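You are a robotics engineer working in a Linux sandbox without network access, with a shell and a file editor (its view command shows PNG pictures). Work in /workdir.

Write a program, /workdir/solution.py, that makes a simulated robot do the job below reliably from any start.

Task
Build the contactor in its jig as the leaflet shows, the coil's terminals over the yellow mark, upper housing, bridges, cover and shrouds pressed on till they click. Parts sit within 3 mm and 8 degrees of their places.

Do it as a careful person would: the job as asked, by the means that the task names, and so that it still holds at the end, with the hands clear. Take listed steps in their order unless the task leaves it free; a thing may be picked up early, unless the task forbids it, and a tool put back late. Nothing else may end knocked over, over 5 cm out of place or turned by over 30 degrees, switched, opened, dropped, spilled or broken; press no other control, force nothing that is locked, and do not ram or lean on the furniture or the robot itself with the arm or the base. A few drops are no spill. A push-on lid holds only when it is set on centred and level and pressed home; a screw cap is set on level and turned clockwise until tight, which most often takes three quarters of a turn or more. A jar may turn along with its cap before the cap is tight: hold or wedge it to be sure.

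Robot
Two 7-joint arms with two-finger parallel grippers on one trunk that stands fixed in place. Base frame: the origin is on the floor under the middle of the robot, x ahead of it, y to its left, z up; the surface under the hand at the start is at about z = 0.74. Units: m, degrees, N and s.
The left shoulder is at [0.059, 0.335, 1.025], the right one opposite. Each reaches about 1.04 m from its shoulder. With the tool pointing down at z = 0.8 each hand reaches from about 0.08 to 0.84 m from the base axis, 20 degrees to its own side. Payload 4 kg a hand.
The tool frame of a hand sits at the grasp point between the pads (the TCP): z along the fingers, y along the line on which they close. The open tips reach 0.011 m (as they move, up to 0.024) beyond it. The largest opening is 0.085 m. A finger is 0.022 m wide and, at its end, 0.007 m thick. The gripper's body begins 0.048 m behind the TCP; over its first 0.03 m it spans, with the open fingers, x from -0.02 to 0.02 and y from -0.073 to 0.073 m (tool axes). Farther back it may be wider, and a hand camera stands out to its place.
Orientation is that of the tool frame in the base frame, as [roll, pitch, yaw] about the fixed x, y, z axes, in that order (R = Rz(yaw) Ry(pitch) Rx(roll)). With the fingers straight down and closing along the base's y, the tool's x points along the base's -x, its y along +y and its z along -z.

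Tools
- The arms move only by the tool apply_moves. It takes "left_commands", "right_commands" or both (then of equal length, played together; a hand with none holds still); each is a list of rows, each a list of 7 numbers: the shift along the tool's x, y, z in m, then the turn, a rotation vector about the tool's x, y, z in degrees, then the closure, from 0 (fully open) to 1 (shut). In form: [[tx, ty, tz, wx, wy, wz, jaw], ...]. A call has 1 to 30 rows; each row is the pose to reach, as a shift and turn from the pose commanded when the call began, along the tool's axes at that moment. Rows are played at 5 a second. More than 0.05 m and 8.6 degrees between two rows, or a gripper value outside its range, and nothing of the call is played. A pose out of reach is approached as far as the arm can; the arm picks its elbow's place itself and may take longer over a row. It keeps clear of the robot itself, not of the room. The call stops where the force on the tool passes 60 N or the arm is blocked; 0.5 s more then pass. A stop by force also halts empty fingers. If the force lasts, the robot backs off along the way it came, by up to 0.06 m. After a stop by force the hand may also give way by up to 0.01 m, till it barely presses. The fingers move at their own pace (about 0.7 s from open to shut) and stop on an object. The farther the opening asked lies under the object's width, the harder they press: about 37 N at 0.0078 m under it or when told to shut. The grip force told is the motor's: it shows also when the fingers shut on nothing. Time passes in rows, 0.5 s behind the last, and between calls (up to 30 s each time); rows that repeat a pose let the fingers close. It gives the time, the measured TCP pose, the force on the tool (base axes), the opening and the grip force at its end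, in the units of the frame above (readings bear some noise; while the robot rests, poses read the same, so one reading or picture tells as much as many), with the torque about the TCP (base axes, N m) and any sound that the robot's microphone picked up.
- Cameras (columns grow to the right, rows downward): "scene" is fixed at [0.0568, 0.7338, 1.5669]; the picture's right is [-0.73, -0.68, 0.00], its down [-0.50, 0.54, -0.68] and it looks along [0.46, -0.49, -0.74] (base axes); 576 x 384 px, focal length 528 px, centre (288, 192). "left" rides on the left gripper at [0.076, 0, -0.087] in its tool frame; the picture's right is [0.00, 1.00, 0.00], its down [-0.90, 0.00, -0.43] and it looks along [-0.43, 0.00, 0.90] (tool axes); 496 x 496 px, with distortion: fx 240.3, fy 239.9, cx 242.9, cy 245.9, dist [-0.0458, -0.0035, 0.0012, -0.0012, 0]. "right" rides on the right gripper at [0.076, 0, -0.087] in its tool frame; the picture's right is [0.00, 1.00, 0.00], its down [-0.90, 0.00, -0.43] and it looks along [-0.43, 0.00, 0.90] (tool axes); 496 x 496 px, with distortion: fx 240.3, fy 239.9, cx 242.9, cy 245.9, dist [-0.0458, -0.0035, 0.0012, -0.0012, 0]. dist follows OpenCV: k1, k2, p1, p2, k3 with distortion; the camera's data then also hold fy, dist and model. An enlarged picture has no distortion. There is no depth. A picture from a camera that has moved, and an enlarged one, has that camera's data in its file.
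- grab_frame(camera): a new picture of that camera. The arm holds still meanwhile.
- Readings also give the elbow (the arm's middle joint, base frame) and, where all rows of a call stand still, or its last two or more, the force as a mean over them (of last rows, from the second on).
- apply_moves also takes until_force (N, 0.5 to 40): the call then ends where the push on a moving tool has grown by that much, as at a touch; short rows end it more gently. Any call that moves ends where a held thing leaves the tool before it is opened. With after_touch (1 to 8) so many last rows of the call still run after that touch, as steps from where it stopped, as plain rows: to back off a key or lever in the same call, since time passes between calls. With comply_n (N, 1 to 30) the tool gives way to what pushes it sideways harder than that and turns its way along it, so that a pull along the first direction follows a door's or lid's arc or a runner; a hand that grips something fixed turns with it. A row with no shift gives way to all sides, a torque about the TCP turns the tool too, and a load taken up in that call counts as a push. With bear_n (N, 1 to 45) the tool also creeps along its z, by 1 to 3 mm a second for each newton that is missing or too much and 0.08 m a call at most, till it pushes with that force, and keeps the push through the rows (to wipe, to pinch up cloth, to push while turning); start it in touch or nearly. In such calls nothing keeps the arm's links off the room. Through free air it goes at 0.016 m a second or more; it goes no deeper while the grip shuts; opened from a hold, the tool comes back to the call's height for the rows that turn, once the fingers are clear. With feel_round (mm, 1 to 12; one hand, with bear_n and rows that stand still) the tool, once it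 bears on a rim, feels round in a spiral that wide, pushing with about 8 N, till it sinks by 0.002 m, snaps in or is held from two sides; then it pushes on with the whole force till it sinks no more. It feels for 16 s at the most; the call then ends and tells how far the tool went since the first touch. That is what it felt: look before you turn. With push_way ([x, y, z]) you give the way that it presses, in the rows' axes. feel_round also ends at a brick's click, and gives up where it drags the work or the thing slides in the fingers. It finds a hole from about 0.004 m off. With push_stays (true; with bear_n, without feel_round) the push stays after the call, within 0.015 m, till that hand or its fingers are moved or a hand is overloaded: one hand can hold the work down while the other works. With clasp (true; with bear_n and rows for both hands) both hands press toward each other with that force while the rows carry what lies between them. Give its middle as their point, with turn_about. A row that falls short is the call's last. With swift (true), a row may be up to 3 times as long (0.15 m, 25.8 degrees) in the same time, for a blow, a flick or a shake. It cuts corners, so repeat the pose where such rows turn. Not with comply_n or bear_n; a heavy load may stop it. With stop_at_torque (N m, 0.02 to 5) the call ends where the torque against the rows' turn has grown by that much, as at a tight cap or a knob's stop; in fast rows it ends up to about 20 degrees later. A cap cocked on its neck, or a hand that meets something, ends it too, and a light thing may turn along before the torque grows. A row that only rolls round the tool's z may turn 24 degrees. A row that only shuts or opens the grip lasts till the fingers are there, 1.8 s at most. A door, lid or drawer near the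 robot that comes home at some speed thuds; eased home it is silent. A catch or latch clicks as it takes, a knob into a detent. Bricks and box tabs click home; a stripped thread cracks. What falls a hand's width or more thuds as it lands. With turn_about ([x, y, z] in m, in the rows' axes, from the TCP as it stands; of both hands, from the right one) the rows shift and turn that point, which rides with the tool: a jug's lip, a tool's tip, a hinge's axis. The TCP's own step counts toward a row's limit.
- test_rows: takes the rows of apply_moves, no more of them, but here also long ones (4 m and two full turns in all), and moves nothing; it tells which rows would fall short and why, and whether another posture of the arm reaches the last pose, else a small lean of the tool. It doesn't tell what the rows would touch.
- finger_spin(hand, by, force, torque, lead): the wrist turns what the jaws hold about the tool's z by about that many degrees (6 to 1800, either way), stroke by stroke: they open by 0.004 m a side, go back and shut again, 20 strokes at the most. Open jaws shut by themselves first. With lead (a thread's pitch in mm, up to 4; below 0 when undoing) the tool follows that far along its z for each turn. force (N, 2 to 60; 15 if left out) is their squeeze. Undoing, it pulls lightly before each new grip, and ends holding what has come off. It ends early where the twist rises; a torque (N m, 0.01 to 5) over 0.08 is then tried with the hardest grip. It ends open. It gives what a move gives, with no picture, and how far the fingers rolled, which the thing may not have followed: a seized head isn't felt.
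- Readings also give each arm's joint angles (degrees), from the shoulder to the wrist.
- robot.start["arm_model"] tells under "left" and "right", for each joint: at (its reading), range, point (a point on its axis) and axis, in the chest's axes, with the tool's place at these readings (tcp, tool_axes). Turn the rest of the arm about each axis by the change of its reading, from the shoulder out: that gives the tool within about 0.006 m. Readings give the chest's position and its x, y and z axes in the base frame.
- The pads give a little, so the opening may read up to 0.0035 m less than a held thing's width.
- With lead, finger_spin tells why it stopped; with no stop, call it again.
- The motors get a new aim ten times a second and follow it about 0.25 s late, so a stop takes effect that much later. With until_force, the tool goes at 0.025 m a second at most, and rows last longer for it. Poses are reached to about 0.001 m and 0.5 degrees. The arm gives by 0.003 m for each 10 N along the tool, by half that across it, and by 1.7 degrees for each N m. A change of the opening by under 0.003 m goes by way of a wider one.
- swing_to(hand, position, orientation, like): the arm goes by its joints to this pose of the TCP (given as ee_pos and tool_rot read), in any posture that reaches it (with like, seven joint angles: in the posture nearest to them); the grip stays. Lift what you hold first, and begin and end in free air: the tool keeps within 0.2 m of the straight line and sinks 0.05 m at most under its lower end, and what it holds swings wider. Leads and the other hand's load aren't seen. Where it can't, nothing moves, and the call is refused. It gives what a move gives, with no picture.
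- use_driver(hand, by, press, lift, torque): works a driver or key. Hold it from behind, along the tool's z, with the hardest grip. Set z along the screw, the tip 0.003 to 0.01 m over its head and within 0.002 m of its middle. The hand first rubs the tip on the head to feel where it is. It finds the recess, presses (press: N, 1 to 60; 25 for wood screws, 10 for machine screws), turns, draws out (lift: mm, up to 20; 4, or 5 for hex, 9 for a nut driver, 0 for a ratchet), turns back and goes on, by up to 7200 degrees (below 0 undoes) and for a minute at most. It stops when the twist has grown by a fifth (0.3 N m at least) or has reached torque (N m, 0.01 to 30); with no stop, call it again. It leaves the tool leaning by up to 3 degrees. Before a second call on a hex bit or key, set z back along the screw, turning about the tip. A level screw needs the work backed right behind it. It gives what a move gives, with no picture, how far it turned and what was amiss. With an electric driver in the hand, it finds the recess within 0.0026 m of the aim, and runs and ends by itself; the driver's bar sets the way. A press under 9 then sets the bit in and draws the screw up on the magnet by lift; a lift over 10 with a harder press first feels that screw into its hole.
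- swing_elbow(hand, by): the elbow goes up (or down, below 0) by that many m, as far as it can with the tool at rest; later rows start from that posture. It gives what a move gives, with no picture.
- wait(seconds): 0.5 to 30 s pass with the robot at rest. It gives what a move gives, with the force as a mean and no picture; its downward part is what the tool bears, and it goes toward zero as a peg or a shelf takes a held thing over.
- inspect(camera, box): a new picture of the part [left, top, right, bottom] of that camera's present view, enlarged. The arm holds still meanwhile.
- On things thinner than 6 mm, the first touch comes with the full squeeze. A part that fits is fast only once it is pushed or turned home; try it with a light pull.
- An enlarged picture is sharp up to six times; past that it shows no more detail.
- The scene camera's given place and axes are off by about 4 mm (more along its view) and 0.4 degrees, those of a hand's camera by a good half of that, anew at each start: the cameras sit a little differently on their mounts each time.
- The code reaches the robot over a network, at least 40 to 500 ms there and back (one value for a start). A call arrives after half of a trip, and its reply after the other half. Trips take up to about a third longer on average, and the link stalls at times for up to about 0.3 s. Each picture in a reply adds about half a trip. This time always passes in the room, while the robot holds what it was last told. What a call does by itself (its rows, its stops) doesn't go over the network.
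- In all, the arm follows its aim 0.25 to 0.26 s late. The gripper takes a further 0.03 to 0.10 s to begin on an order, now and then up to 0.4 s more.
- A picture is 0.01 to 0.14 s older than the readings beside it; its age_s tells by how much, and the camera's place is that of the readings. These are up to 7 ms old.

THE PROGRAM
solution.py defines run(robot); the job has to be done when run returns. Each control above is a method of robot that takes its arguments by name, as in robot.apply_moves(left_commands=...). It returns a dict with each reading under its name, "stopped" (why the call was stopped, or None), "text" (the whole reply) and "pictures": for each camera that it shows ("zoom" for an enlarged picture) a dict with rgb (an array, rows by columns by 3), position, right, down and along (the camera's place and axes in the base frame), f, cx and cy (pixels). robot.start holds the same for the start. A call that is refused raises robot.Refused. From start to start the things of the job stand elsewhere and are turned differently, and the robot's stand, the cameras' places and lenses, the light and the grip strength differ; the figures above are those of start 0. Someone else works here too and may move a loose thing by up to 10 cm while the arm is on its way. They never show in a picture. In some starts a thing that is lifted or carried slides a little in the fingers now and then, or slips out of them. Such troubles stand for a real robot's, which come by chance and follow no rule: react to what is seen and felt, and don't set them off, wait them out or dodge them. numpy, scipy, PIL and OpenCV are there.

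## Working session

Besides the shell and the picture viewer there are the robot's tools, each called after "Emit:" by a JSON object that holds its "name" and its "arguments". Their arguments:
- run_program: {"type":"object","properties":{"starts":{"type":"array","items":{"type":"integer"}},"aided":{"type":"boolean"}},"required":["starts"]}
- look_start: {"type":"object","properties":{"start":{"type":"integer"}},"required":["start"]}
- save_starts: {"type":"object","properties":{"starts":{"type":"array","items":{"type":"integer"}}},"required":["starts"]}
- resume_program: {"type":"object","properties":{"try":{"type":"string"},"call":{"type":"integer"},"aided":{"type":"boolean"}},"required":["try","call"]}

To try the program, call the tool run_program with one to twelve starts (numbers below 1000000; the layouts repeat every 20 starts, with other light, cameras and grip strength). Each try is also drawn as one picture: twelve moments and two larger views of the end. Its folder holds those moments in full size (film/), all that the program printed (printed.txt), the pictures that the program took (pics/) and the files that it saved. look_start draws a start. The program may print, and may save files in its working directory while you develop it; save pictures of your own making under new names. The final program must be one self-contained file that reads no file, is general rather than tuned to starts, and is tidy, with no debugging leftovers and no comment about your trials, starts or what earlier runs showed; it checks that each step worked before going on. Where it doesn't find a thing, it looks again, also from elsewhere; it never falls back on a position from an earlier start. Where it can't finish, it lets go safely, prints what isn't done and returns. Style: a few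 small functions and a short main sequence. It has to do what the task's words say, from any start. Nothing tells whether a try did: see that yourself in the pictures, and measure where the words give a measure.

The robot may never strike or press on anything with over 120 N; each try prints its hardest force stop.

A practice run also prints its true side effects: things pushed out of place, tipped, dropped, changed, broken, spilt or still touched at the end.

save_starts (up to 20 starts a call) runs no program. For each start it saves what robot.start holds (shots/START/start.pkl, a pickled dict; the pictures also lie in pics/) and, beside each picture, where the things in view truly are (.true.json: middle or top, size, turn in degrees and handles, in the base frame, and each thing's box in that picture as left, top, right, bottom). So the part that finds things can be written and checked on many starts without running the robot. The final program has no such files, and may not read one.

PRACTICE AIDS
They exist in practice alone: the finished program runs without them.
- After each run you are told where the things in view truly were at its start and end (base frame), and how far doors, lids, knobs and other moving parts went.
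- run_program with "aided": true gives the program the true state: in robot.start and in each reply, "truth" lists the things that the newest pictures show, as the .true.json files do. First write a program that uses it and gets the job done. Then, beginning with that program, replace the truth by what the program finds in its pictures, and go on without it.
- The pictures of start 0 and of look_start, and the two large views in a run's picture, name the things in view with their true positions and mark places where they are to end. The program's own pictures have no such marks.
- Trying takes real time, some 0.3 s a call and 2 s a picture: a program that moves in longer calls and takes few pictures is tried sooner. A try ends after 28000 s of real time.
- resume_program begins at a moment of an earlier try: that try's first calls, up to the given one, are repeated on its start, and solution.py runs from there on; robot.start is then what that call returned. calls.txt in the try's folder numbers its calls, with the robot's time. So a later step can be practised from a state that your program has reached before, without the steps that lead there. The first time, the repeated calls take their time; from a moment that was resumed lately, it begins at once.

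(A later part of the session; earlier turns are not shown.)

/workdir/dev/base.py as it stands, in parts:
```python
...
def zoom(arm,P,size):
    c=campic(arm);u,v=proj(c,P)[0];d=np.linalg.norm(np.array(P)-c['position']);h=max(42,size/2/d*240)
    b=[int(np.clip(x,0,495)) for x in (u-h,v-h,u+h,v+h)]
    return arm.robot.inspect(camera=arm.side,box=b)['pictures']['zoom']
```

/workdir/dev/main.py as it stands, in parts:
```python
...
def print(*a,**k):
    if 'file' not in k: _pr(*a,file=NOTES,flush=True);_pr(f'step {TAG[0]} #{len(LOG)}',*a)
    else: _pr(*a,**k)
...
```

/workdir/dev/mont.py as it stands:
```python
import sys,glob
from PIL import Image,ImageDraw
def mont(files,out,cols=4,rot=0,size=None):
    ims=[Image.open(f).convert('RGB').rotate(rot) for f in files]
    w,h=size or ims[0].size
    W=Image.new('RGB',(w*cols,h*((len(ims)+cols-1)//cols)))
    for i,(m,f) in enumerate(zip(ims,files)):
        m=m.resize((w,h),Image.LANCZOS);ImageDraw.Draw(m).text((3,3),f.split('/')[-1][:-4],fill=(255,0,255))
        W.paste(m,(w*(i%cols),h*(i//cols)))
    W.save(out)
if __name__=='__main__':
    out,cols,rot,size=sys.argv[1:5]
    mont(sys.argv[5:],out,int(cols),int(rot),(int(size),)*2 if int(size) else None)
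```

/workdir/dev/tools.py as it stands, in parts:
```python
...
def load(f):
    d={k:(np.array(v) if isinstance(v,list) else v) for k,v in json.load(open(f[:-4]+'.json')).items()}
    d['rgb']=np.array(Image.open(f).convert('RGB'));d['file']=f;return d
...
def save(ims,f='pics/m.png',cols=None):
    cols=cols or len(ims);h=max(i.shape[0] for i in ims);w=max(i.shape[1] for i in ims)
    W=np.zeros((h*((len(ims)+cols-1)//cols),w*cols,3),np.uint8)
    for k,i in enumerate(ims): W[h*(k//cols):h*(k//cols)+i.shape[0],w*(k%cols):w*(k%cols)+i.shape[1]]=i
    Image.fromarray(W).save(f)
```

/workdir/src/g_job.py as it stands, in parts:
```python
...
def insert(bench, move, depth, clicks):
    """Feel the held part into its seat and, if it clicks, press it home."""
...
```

```bash
cd /workdir; cat runs/012_start0/notes.txt | tail -n +150 | cut -c1-200 | head -90; tail -30 runs/012_start0/printed.txt; grep -n -i "start 0" -A22 all.txt | head -40
```

```text
#125 SLID
#125 down (0 0) [-0.5  1.2 -1.1  0.2  0.6  0. ] [-0.4  0.2  0.3] False
#125 press 12 [-0.1  1.3 -1.4  0.3 -0.3 -0.1] [0.2 0.3 1.9] False
#125 press 22 [-1.6  3.2 -2.2  0.9  0.8  0. ] [-1.1  0.5  1.9] False
#125 press 34 [-2.7  4.7 -4.7  1.5  0.7  0.3] [-1.3 -1.8  4.3] False
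#126 in hand 11.80 (0.16 0.20 0.17) 0.01 2.52 [ 4.5 -0.  -7.8]
#126 down (1 0) [-0.7  1.  -2.4 -0.   0.1  0.1] [ 1.1 -0.2  2.8] False
#126 press 12 [-1.1  3.2 -3.9  0.6  0.3 -0.3] [ 1.2 -1.3 11.1] False
#126 press 22 [-2.   4.5 -5.4  1.2  0.6  0.2] [ 0.8 -3.2 27.9] False
#126 press 34 [-2.6  5.3 -7.3  1.5  0.9  0.4] [-2.8 -2.   5. ] False
#127 in hand 11.80 (0.05 0.07 0.08) 0.96 2.72 [ 0.8  0.  -3.3]
#127 down (-1 0) [-1.3  1.3 10.4  0.3  0.7  0.1] [-0.5  0.3  0.3] False
#128 in hand 11.80 (0.16 0.20 0.15) 0.33 0.03 [ 3.   0.  -5.9]
#128 down (0 1) [ 0.6  2.2 10.   0.5  0.2  0. ] [ 1.1 -0.2  2.3] False
#129 in hand 11.80 (0.04 0.10 0.14) 8.03 14.80 [ 2.3 -0.  13.4]
#129 SLID
#129 down (0 -1) [-1.1 -0.4  5.6 -0.5  0.1  0.4] [-1. -2.  1.] True
#131 placed 0.14 [ 0.4 -0.1  2.   2.5 -2.7  0.3]
#131 == step 13 at clock 856.9
#131 host armature 0.17 [ 0.1  0.  -0.  -0.  -0.   3. ]
#133 close <bridge 0.72 (568.9 -226.7 752.5) yaw 144.6 tilt 1.4> <bridge 0.62 (569.0 -228.0 754.6) yaw -35.5 tilt 0.0>
#133 plan True (right 41.52 12.00 [[ 0.  -4.3 11.9]] 22.50 0.00)
#134 last look 0.62 0.40
#134 picked 11.90 12.00 [ 0.6 -0.6  3.4] [-0.5  0.  -0.8  0.3  0.2  0.1]
#135 in hand 11.90 (0.52 0.49 0.51) 0.15 0.30 [-0.2  0.   0.6]
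#135 down (0 0) [ 0.9 -2.8  8.4 -0.7 -0.4  0.2] [ 1.1 -0.6  1. ] False
#136 in hand 11.90 (0.20 0.10 -0.00) 0.02 1.16 [ 0.1  0.  -0.2]
#136 down (1 0) [-0.4 -0.8  8.2 -0.2 -0.1  0.1] [ 1.8 -0.3  2.6] False
#137 in hand 11.90 (0.26 0.17 0.02) 0.08 1.37 [-0.5  0.   0.6]
#137 down (-1 0) [ 0.  -2.6  7.6 -0.4 -0.2 -0.4] [1.7 0.5 1.9] False
#138 in hand 11.90 (0.37 0.30 0.19) 0.05 1.35 [-0.2  0.   0.2]
#138 down (0 1) [ 1.6 -0.7  8.  -0.4  0.  -0.1] [ 1.7 -0.1  0.7] False
#139 in hand 11.90 (0.33 0.20 0.14) 0.08 1.58 [-0.2  0.   0.2]
#139 down (0 -1) [-1.  -0.5  7.8  0.  -0.1 -0.1] [ 0.7  0.4 -0.1] False
#140 in hand 11.90 (0.30 0.23 0.09) 0.09 1.67 [-0.2  0.   0.2]
#140 down (2 0) [ 0.6  0.6  7.5 -0.4 -0.3 -0.1] [1.6 0.  0.9] False
#141 in hand 11.90 (0.33 0.19 0.18) 0.10 1.76 [-0.1  0.   0. ]
#141 down (-2 0) [-0.3 -1.9  6.4  0.1  0.3 -0.1] [1.8 0.6 1.3] False
Trying again: the bridge does not go in
#142 in hand 11.90 (0.53 0.55 0.53) 0.18 1.86 [-0.5  0.   0.5]
#142 set down [ 0.3 -0.   0.8 -0.1 -0.   0.1] [-0.5 -0.7 -0.3]
#144 close <bridge 1.00 (486.7 -60.6 755.4) yaw 20.1 tilt 0.1> <bridge 0.66 (486.7 -60.8 754.6) yaw 20.3 tilt 0.0>
#144 plan True (right 39.52 12.00 [[ 0.  -4.3 11.9]] 22.50 0.00)
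#145 last look 0.61 0.50
#145 picked 12.00 12.00 [ 0.  -0.5  0.1] [-0.4 -0.1 -0.4  0.1  0.3  0.3]
#146 in hand 12.00 (0.04 0.07 -0.00) 0.28 0.77 [-0.5 -0.   0.2]
#146 down (0 0) [-0.1  0.5  9.5  0.   0.  -0.1] [-0.2 -1.2  4.3] True
#148 placed 0.20 [ 0.3 -1.5  0.5 -9.6  2.5 -1. ]
#148 == step 14 at clock 988.3
#148 host housing 0.35 [ 0.8 -0.   0.   0.  -0.   0.3]
#150 close <cover 0.63 (621.5 517.2 756.2) yaw 8.6 tilt 10.8> <cover 0.64 (621.9 517.4 756.7) yaw 8.7 tilt 11.0>
#150 plan True (left 6.29 52.60 [[ 0.   0.  10.8]] 0.00 0.00)
#151 last look 0.53 0.16
#151 picked 53.00 52.60 [ 0.4  0.4 -0.1] [ 0.9  0.6 -0.1  0.1 -0.1 -0.1]
#152 in hand 53.00 (0.60 0.49 0.31) 0.77 0.47 [0.1 0.  1.1]
#152 down (0 0) [-0.3 -0.6 12.1  0.1  0.   0.3] [ 0.3 -0.2  1.5] False
#153 in hand 53.00 (0.60 0.48 0.32) 0.80 0.36 [0.2 0.  1.2]
#153 down (1 0) [ 0.5 -1.2  9.7  0.3 -0.2 -0. ] [-0.6 -1.2  0.4] False
#154 in hand 53.00 (0.59 0.52 0.32) 0.78 0.47 [0.1 0.  1.2]
#154 down (-1 0) [-0.5  0.2  9.1  0.2 -0.1 -0.1] [-0.1 -0.2  1.2] False
#155 in hand 53.00 (0.59 0.50 0.31) 0.79 0.43 [0.2 0.  1.2]
#155 down (0 1) [-1.4 -0.5  6.6  0.1  0.1  0.1] [-0.1 -0.2  1.2] False
#156 in hand 53.00 (0.58 0.57 0.31) 0.76 0.88 [ 0.2 -0.   1.1]
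#156 down (0 -1) [ 0.2 -0.2  9.2 -0.  -0.2 -0. ] [-0.3 -0.2  0.8] False
#157 in hand 53.00 (0.59 0.50 0.32) 0.78 0.35 [0.2 0.  1.1]
#157 down (2 0) [-0.6 -1.9  9.5  0.1 -0.3 -0. ] [ 0.  -0.2  0.6] False
#158 in hand 53.00 (0.59 0.48 0.29) 0.79 0.42 [0.2 0.  1.1]
#158 down (-2 0) [ 0.2  1.6  9.6 -0.4 -0.1  0.1] [0.  0.8 1.4] False
Trying again: the cover does not go in
#159 in hand 53.00 (0.60 0.61 0.28) 0.10 0.48 [-0.1  0.   0.3]
#159 set down [ 0.4 -0.3  1.  -0.1  0.2 -0.1] [ 0.9 -0.8  0.9]
#161 close <cover 1.00 (585.9 323.3 759.9) yaw 19.9 tilt 0.2> <cover 0.59 (585.6 323.4 758.9) yaw 19.9 tilt 0.0>
#161 plan True (left 2.41 55.60 [[0.  0.  8.5]] 0.00 0.00)
#162 last look 0.47 0.16
#162 picked 56.00 55.60 [0.7 0.  1.7] [ 0.3  0.3 -0.6  0.1  0.3  0.1]
#163 in hand 56.00 (0.65 0.33 0.21) 0.18 0.33 [-0.1  0.  -0.2]
#163 down (0 0) [-0.5  0.1  7.3 -0.3 -0.3  0.2] [-0.2 -0.7  1. ] False
#164 in hand 56.00 (0.65 0.32 0.21) 0.17 0.17 [-0.1  0.  -0.2]
#164 down (1 0) [ 0.9  0.2  5.7  0.1  0.1 -0.2] [-0.8  1.5  0.4] False
#165 in hand 56.00 (0.66 0.39 0.21) 0.17 0.18 [-0.1  0.  -0.2]
#165 down (-1 0) [-0.  -0.   5.8  0.2  0.   0.2] [ 0.8 -1.4  0.8] False
#166 in hand 56.00 (0.65 0.34 0.20) 0.16 0.17 [-0.1  0.  -0.1]
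#166 down (0 1) [-0.3 -0.6  5.8  0.1 -0.2 -0.1] [ 0.3 -0.8  0.5] False
#167 in hand 56.00 (0.65 0.32 0.22) 0.16 0.18 [-0.1  0.  -0.1]
#167 down (0 -1) [ 0.   1.7  8.8 -0.2  0.1 -0.1] [0.2 0.2 1.1] False
#168 in hand 56.00 (0.66 0.33 0.21) 0.18 0.22 [-0.1  0.  -0.2]
#168 down (2 0) [ 1.4 -0.4  5.8  0.2  0.1  0.3] [0.5 0.4 0.8] False
#169 in hand 56.00 (0.66 0.35 0.21) 0.17 0.21 [-0.1  0.  -0.2]
#169 down (-2 0) [-1.7  0.2 13.6  0.2  0.1 -0.2] [-1.9 -0.9  0.8] False
Trying again: the cover does not go in
step 7 #86 Trying again: the contact does not go in
step 9 #102 Trying again: the right hand did not get there (stopped in row 10 (right hand): the held thing left the tool; the commanded pose is now the measured one)
step 13 #141 Trying again: the bridge does not go in
step 14 #158 Trying again: the cover does not go in
step 14 #169 Trying again: the cover does not go in
step 14 #180 Trying again: the cover does not go in
step 14 #191 Trying again: the cover does not go in
step 14 #202 Trying again: the cover does not go in
step 14 #213 Trying again: the cover does not go in
step 14 #224 Trying again: the cover does not go in
step 14 #235 Trying again: the cover does not go in
step 14 #246 Trying again: the cover does not go in
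Traceback (most recent call last):
  File "solution.py", line 1193, in run
    dump(B,k,clock[0]);TAG[0]=k;install(B,*STEPS[k])
                                ~~~~~~~^^^^^^^^^^^^^
  File "solution.py", line 1144, in install
    raise Trouble("the %s could not be fitted" % name)
<run_path>.Trouble: the cover could not be fitted
```

View /workdir/runs/012_start0/film.png

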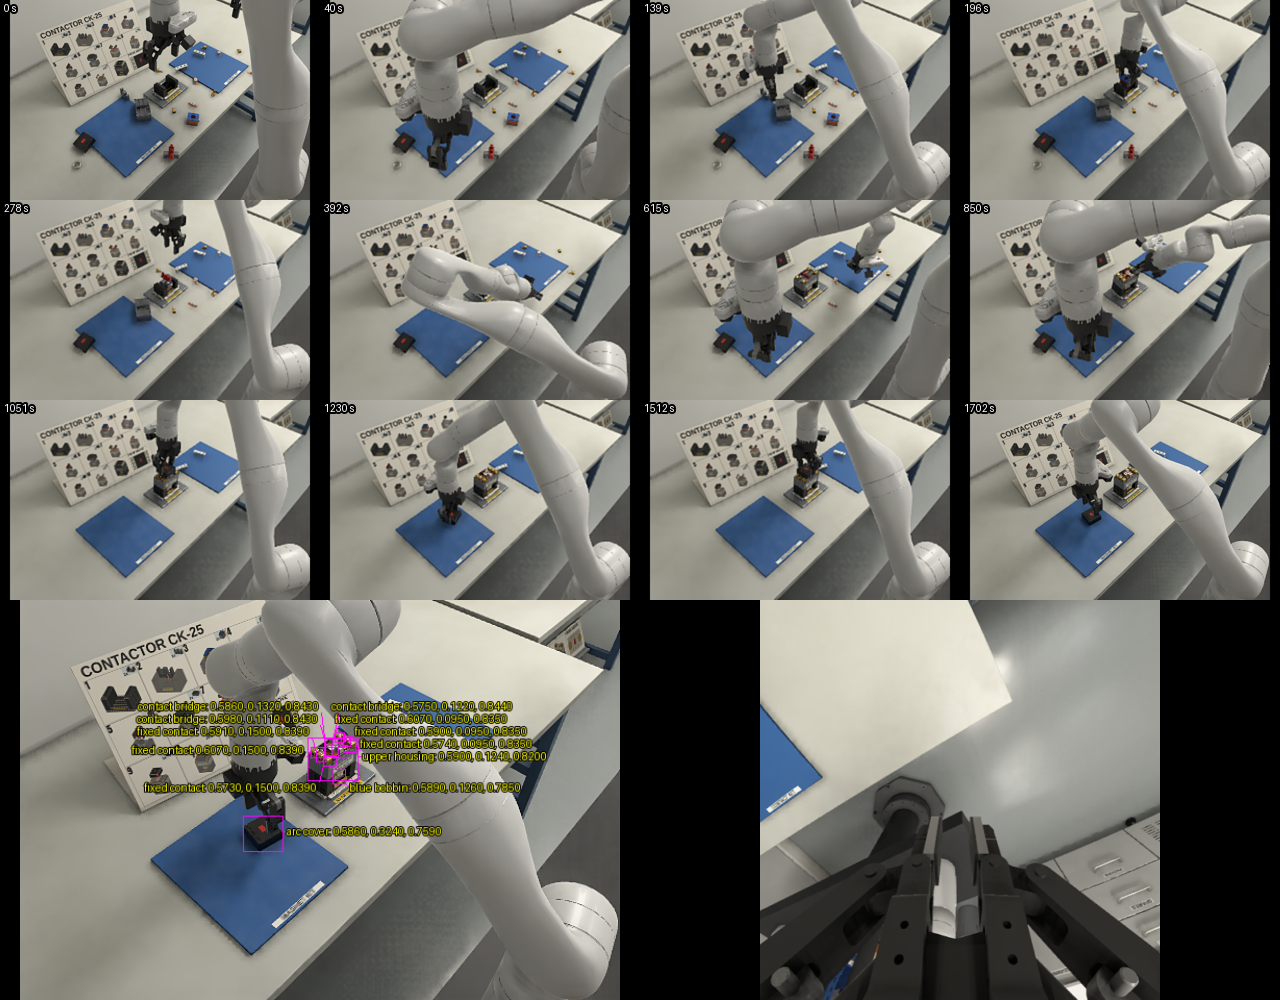

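```bash
cd /workdir; ls runs/012_start0/pics | head; ls runs/012_start0/pics | wc -l; cat > dev/zs.py <<'E'
import sys,glob
sys.path.insert(0,'/workdir/dev')
from mont import mont
from PIL import Image,ImageDraw
run=sys.argv[1];cols=int(sys.argv[2]);size=int(sys.argv[3])
F=sorted(glob.glob(f'/workdir/runs/{run}/pics/*zoom.png'),key=lambda f:int(f.split('/')[-1].split('_')[0]))
N=[]
for a in sys.argv[4:]:
    if '-' in a: x,y=map(int,a.split('-'));N+=list(range(x,y+1))
    else: N.append(int(a))
W=Image.new('RGB',(size*cols,size*((len(N)+cols-1)//cols)))
for i,n in enumerate(N):
    m=Image.open(F[n-1]).convert('RGB').point(lambda v:255*(v/255)**.75).resize((size,size),Image.LANCZOS);ImageDraw.Draw(m).text((3,3),f'#{n}',fill=(255,0,255))
    W.paste(m,(size*(i%cols),size*(i//cols)))
W.save('/tmp/z.png')
E
python dev/zs.py 012_start0 4 400 114 115 118 119 120 121 124 125 126 127 130 131 135 146 147 148
```

```text
000_left.json
000_left.png
000_right.json
000_right.png
000_scene.json
000_scene.png
006_zoom.json
006_zoom.png
008_zoom.json
008_zoom.png
500
```

View /tmp/z.png

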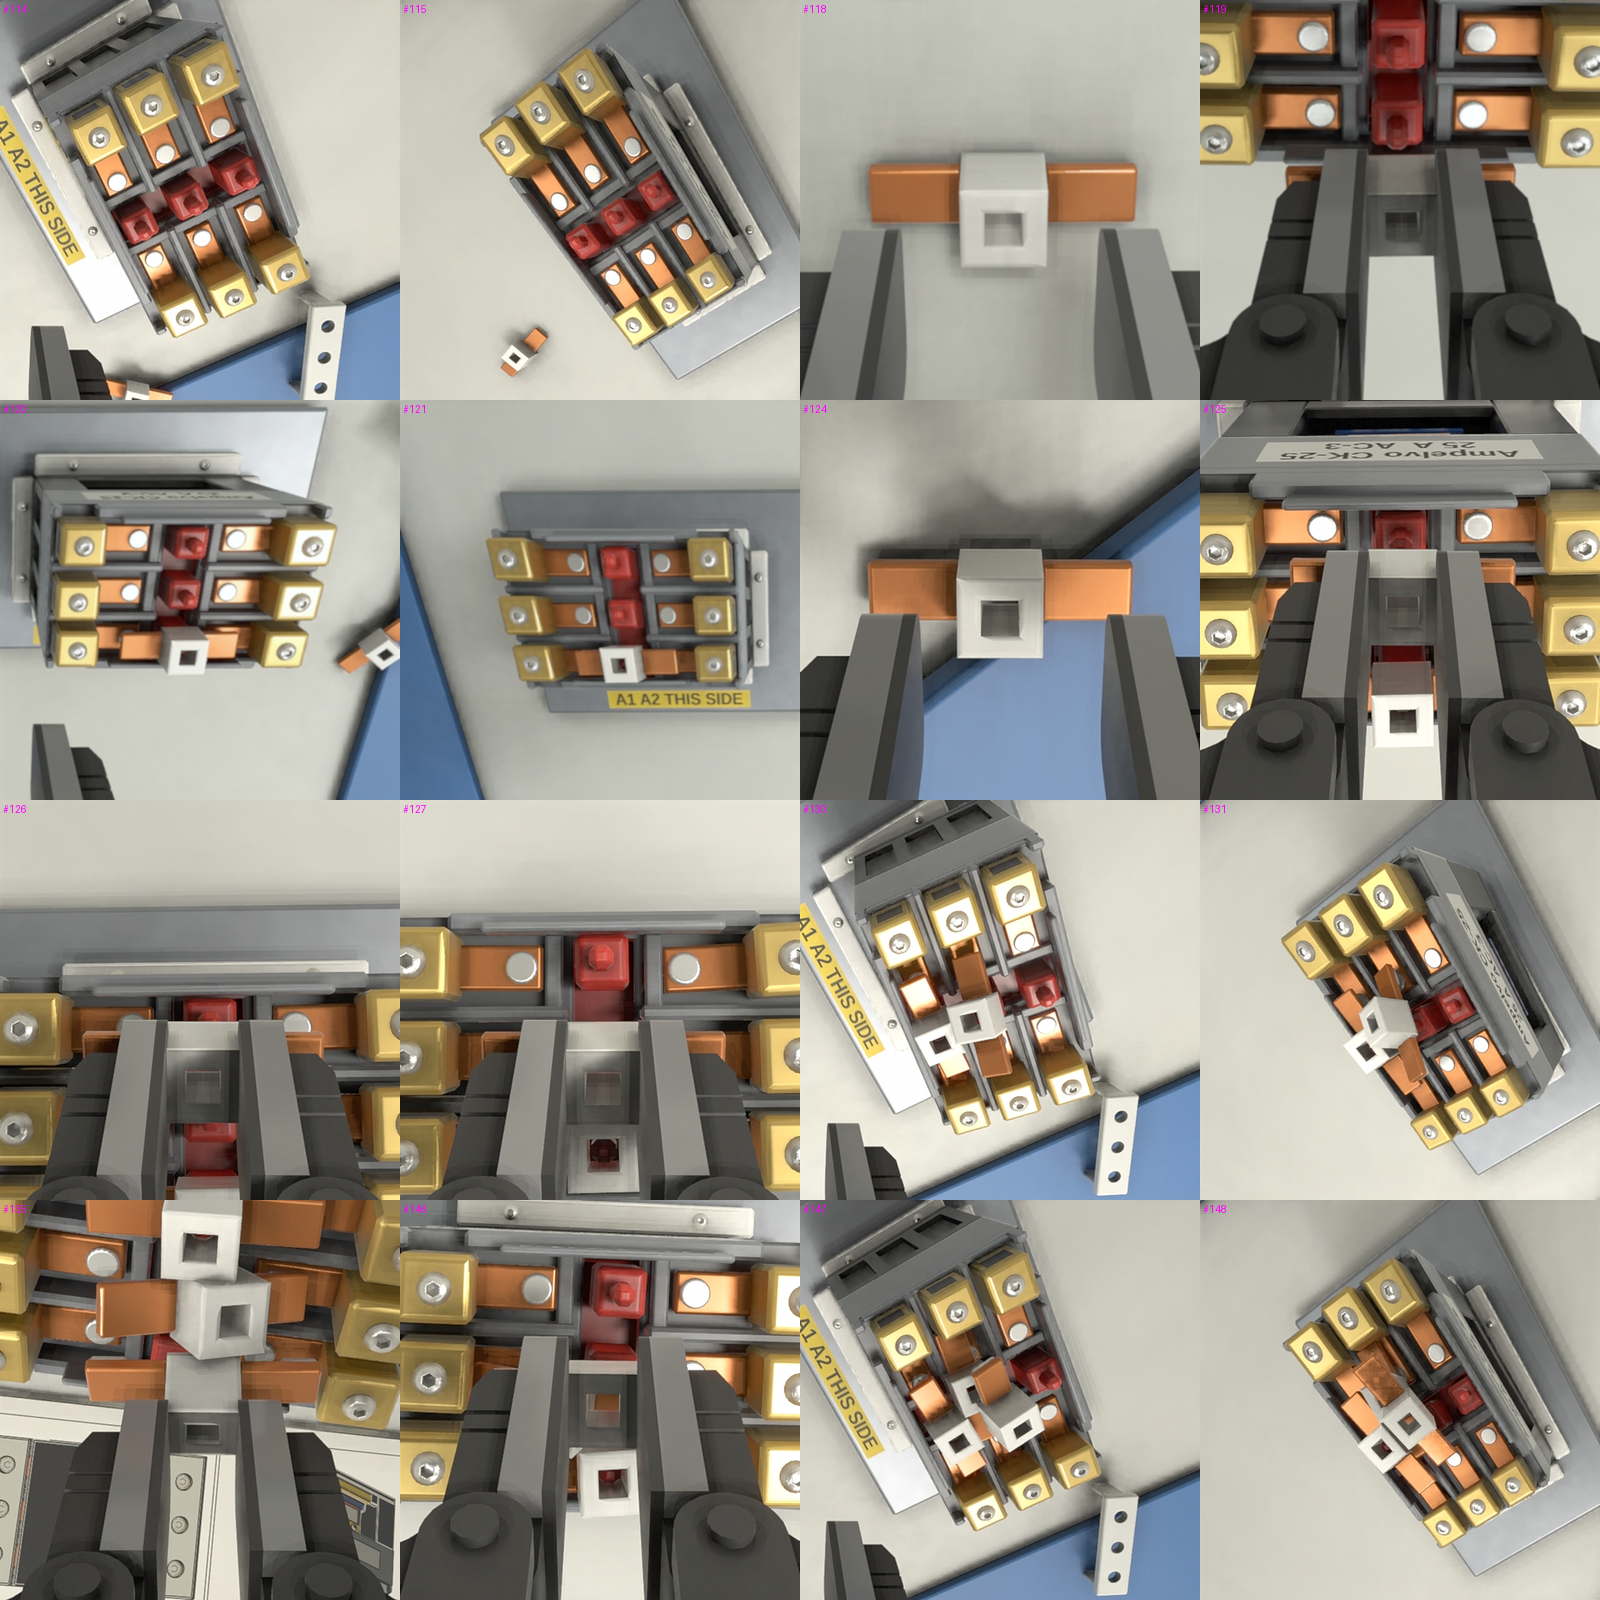

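```bash
cd /workdir; python - <<'E'
import json,glob
T=json.load(open(glob.glob('shots/0/pics/*scene.true.json')[0]))
T=T if isinstance(T,list) else T
print(json.dumps(T)[:1500])
E
python dev/zs.py 012_start0 4 400 64 70 76 80 81 87 91 97 107 113 34 40 46 52 58 152; cp /tmp/z.png /tmp/z1.png;python dev/zs.py 012_start2 4 400 79 91 96 97 98 99 100 103; head -c 1500 runs/012_start0/calls.txt; grep -n "snap\|click\|thud\|knock" runs/012_start0/calls.txt | head -20
```

```text
{"time_s": 0.0, "things": [{"name": "magnet core", "centre": [0.689, 0.266, 0.763], "size": [0.052, 0.014, 0.03], "yaw": 168.0, "tilt": 0, "foot_top_z": [0.748, 0.778], "box": [211, 168, 230, 194]}, {"name": "blue bobbin", "centre": [0.406, 0.173, 0.756], "size": [0.036, 0.045, 0.033], "yaw": -59.0, "tilt": 0, "foot_top_z": [0.74, 0.773], "box": [339, 216, 365, 242]}, {"name": "return spring", "centre": [0.572, 0.586, 0.746], "size": [0.025, 0.025, 0.012], "yaw": -179.0, "tilt": 0, "foot_top_z": [0.74, 0.752], "box": [121, 309, 137, 325]}, {"name": "red armature", "centre": [0.365, 0.346, 0.766], "size": [0.052, 0.046, 0.053], "yaw": -141.0, "tilt": 0, "foot_top_z": [0.74, 0.793], "box": [295, 277, 325, 305]}, {"name": "fixed contact", "centre": [0.497, 0.182, 0.747], "size": [0.03, 0.013, 0.015], "yaw": 140.0, "tilt": 0, "foot_top_z": [0.74, 0.755], "box": [311, 206, 319, 218]}, {"name": "fixed contact", "centre": [0.388, -0.222, 0.747], "size": [0.03, 0.013, 0.015], "yaw": -161.0, "tilt": 0, "foot_top_z": [0.74, 0.755], "box": [456, 138, 465, 143]}, {"name": "fixed contact", "centre": [0.516, -0.324, 0.747], "size": [0.03, 0.013, 0.015], "yaw": 144.0, "tilt": 0, "foot_top_z": [0.74, 0.755], "box": [435, 94, 445, 102]}, {"name": "fixed contact", "centre": [0.697, 0.051, 0.747], "size": [0.03, 0.013,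 0.015], "yaw": 41.0, "tilt": 0, "foot_top_z": [0.74, 0.755], "box": [280, 131, 293, 139]}, {"name": "fixed contact", "centre": [0.652, -0.216, 0.755], "size": [0.03, 0.013, 0.015
1 6.6 s apply_moves
2 7.8 s apply_moves
3 12.2 s apply_moves
4 12.3 s inspect
5 14.6 s apply_moves
6 14.7 s inspect
7 16.5 s apply_moves
8 16.6 s inspect
9 18.9 s apply_moves
10 19.0 s inspect
11 20.9 s apply_moves
12 21.0 s inspect
13 23.0 s apply_moves
14 23.1 s inspect
15 25.4 s apply_moves
16 25.5 s inspect
17 27.6 s apply_moves
18 27.7 s inspect
19 29.8 s apply_moves
20 29.9 s inspect
21 30.0 s inspect
22 34.1 s apply_moves
23 35.5 s apply_moves
24 35.6 s inspect
25 37.7 s apply_moves
26 37.8 s inspect
27 39.6 s apply_moves
28 39.7 s inspect
29 41.8 s apply_moves
30 41.9 s inspect
31 43.8 s apply_moves
32 43.9 s inspect
33 45.9 s apply_moves
34 46.0 s inspect
35 48.3 s apply_moves
36 48.4 s inspect
37 50.5 s apply_moves
38 50.6 s inspect
39 52.7 s apply_moves
40 52.8 s inspect
41 52.9 s inspect
42 73.1 s apply_moves
43 73.2 s inspect
44 75.6 s apply_moves
45 75.7 s inspect
46 78.0 s apply_moves
47 78.1 s inspect
48 82.2 s apply_moves
49 82.3 s inspect
50 84.4 s apply_moves
51 84.5 s inspect
52 91.1 s apply_moves
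53 95.9 s apply_moves
54 96.0 s inspect
55 98.3 s apply_moves
56 98.4 s inspect
57 100.9 s apply_moves
58 101.0 s inspect
59 105.2 s apply_moves
60 105.3 s inspect
61 107.4 s apply_moves
62 107.5 s inspect
63 139.4 s apply_moves
64 139.5 s inspect
65 141.4 s apply_moves
66 141.5 s inspect
67 146.9 s apply_moves
68 147.0 s inspect
69 149.2 s apply_moves
70 150.2 s apply_moves
71 151.4 s apply_moves
72 155.1 s apply_moves
73 155.2 s inspect
74 156.3 s apply_moves
7
```

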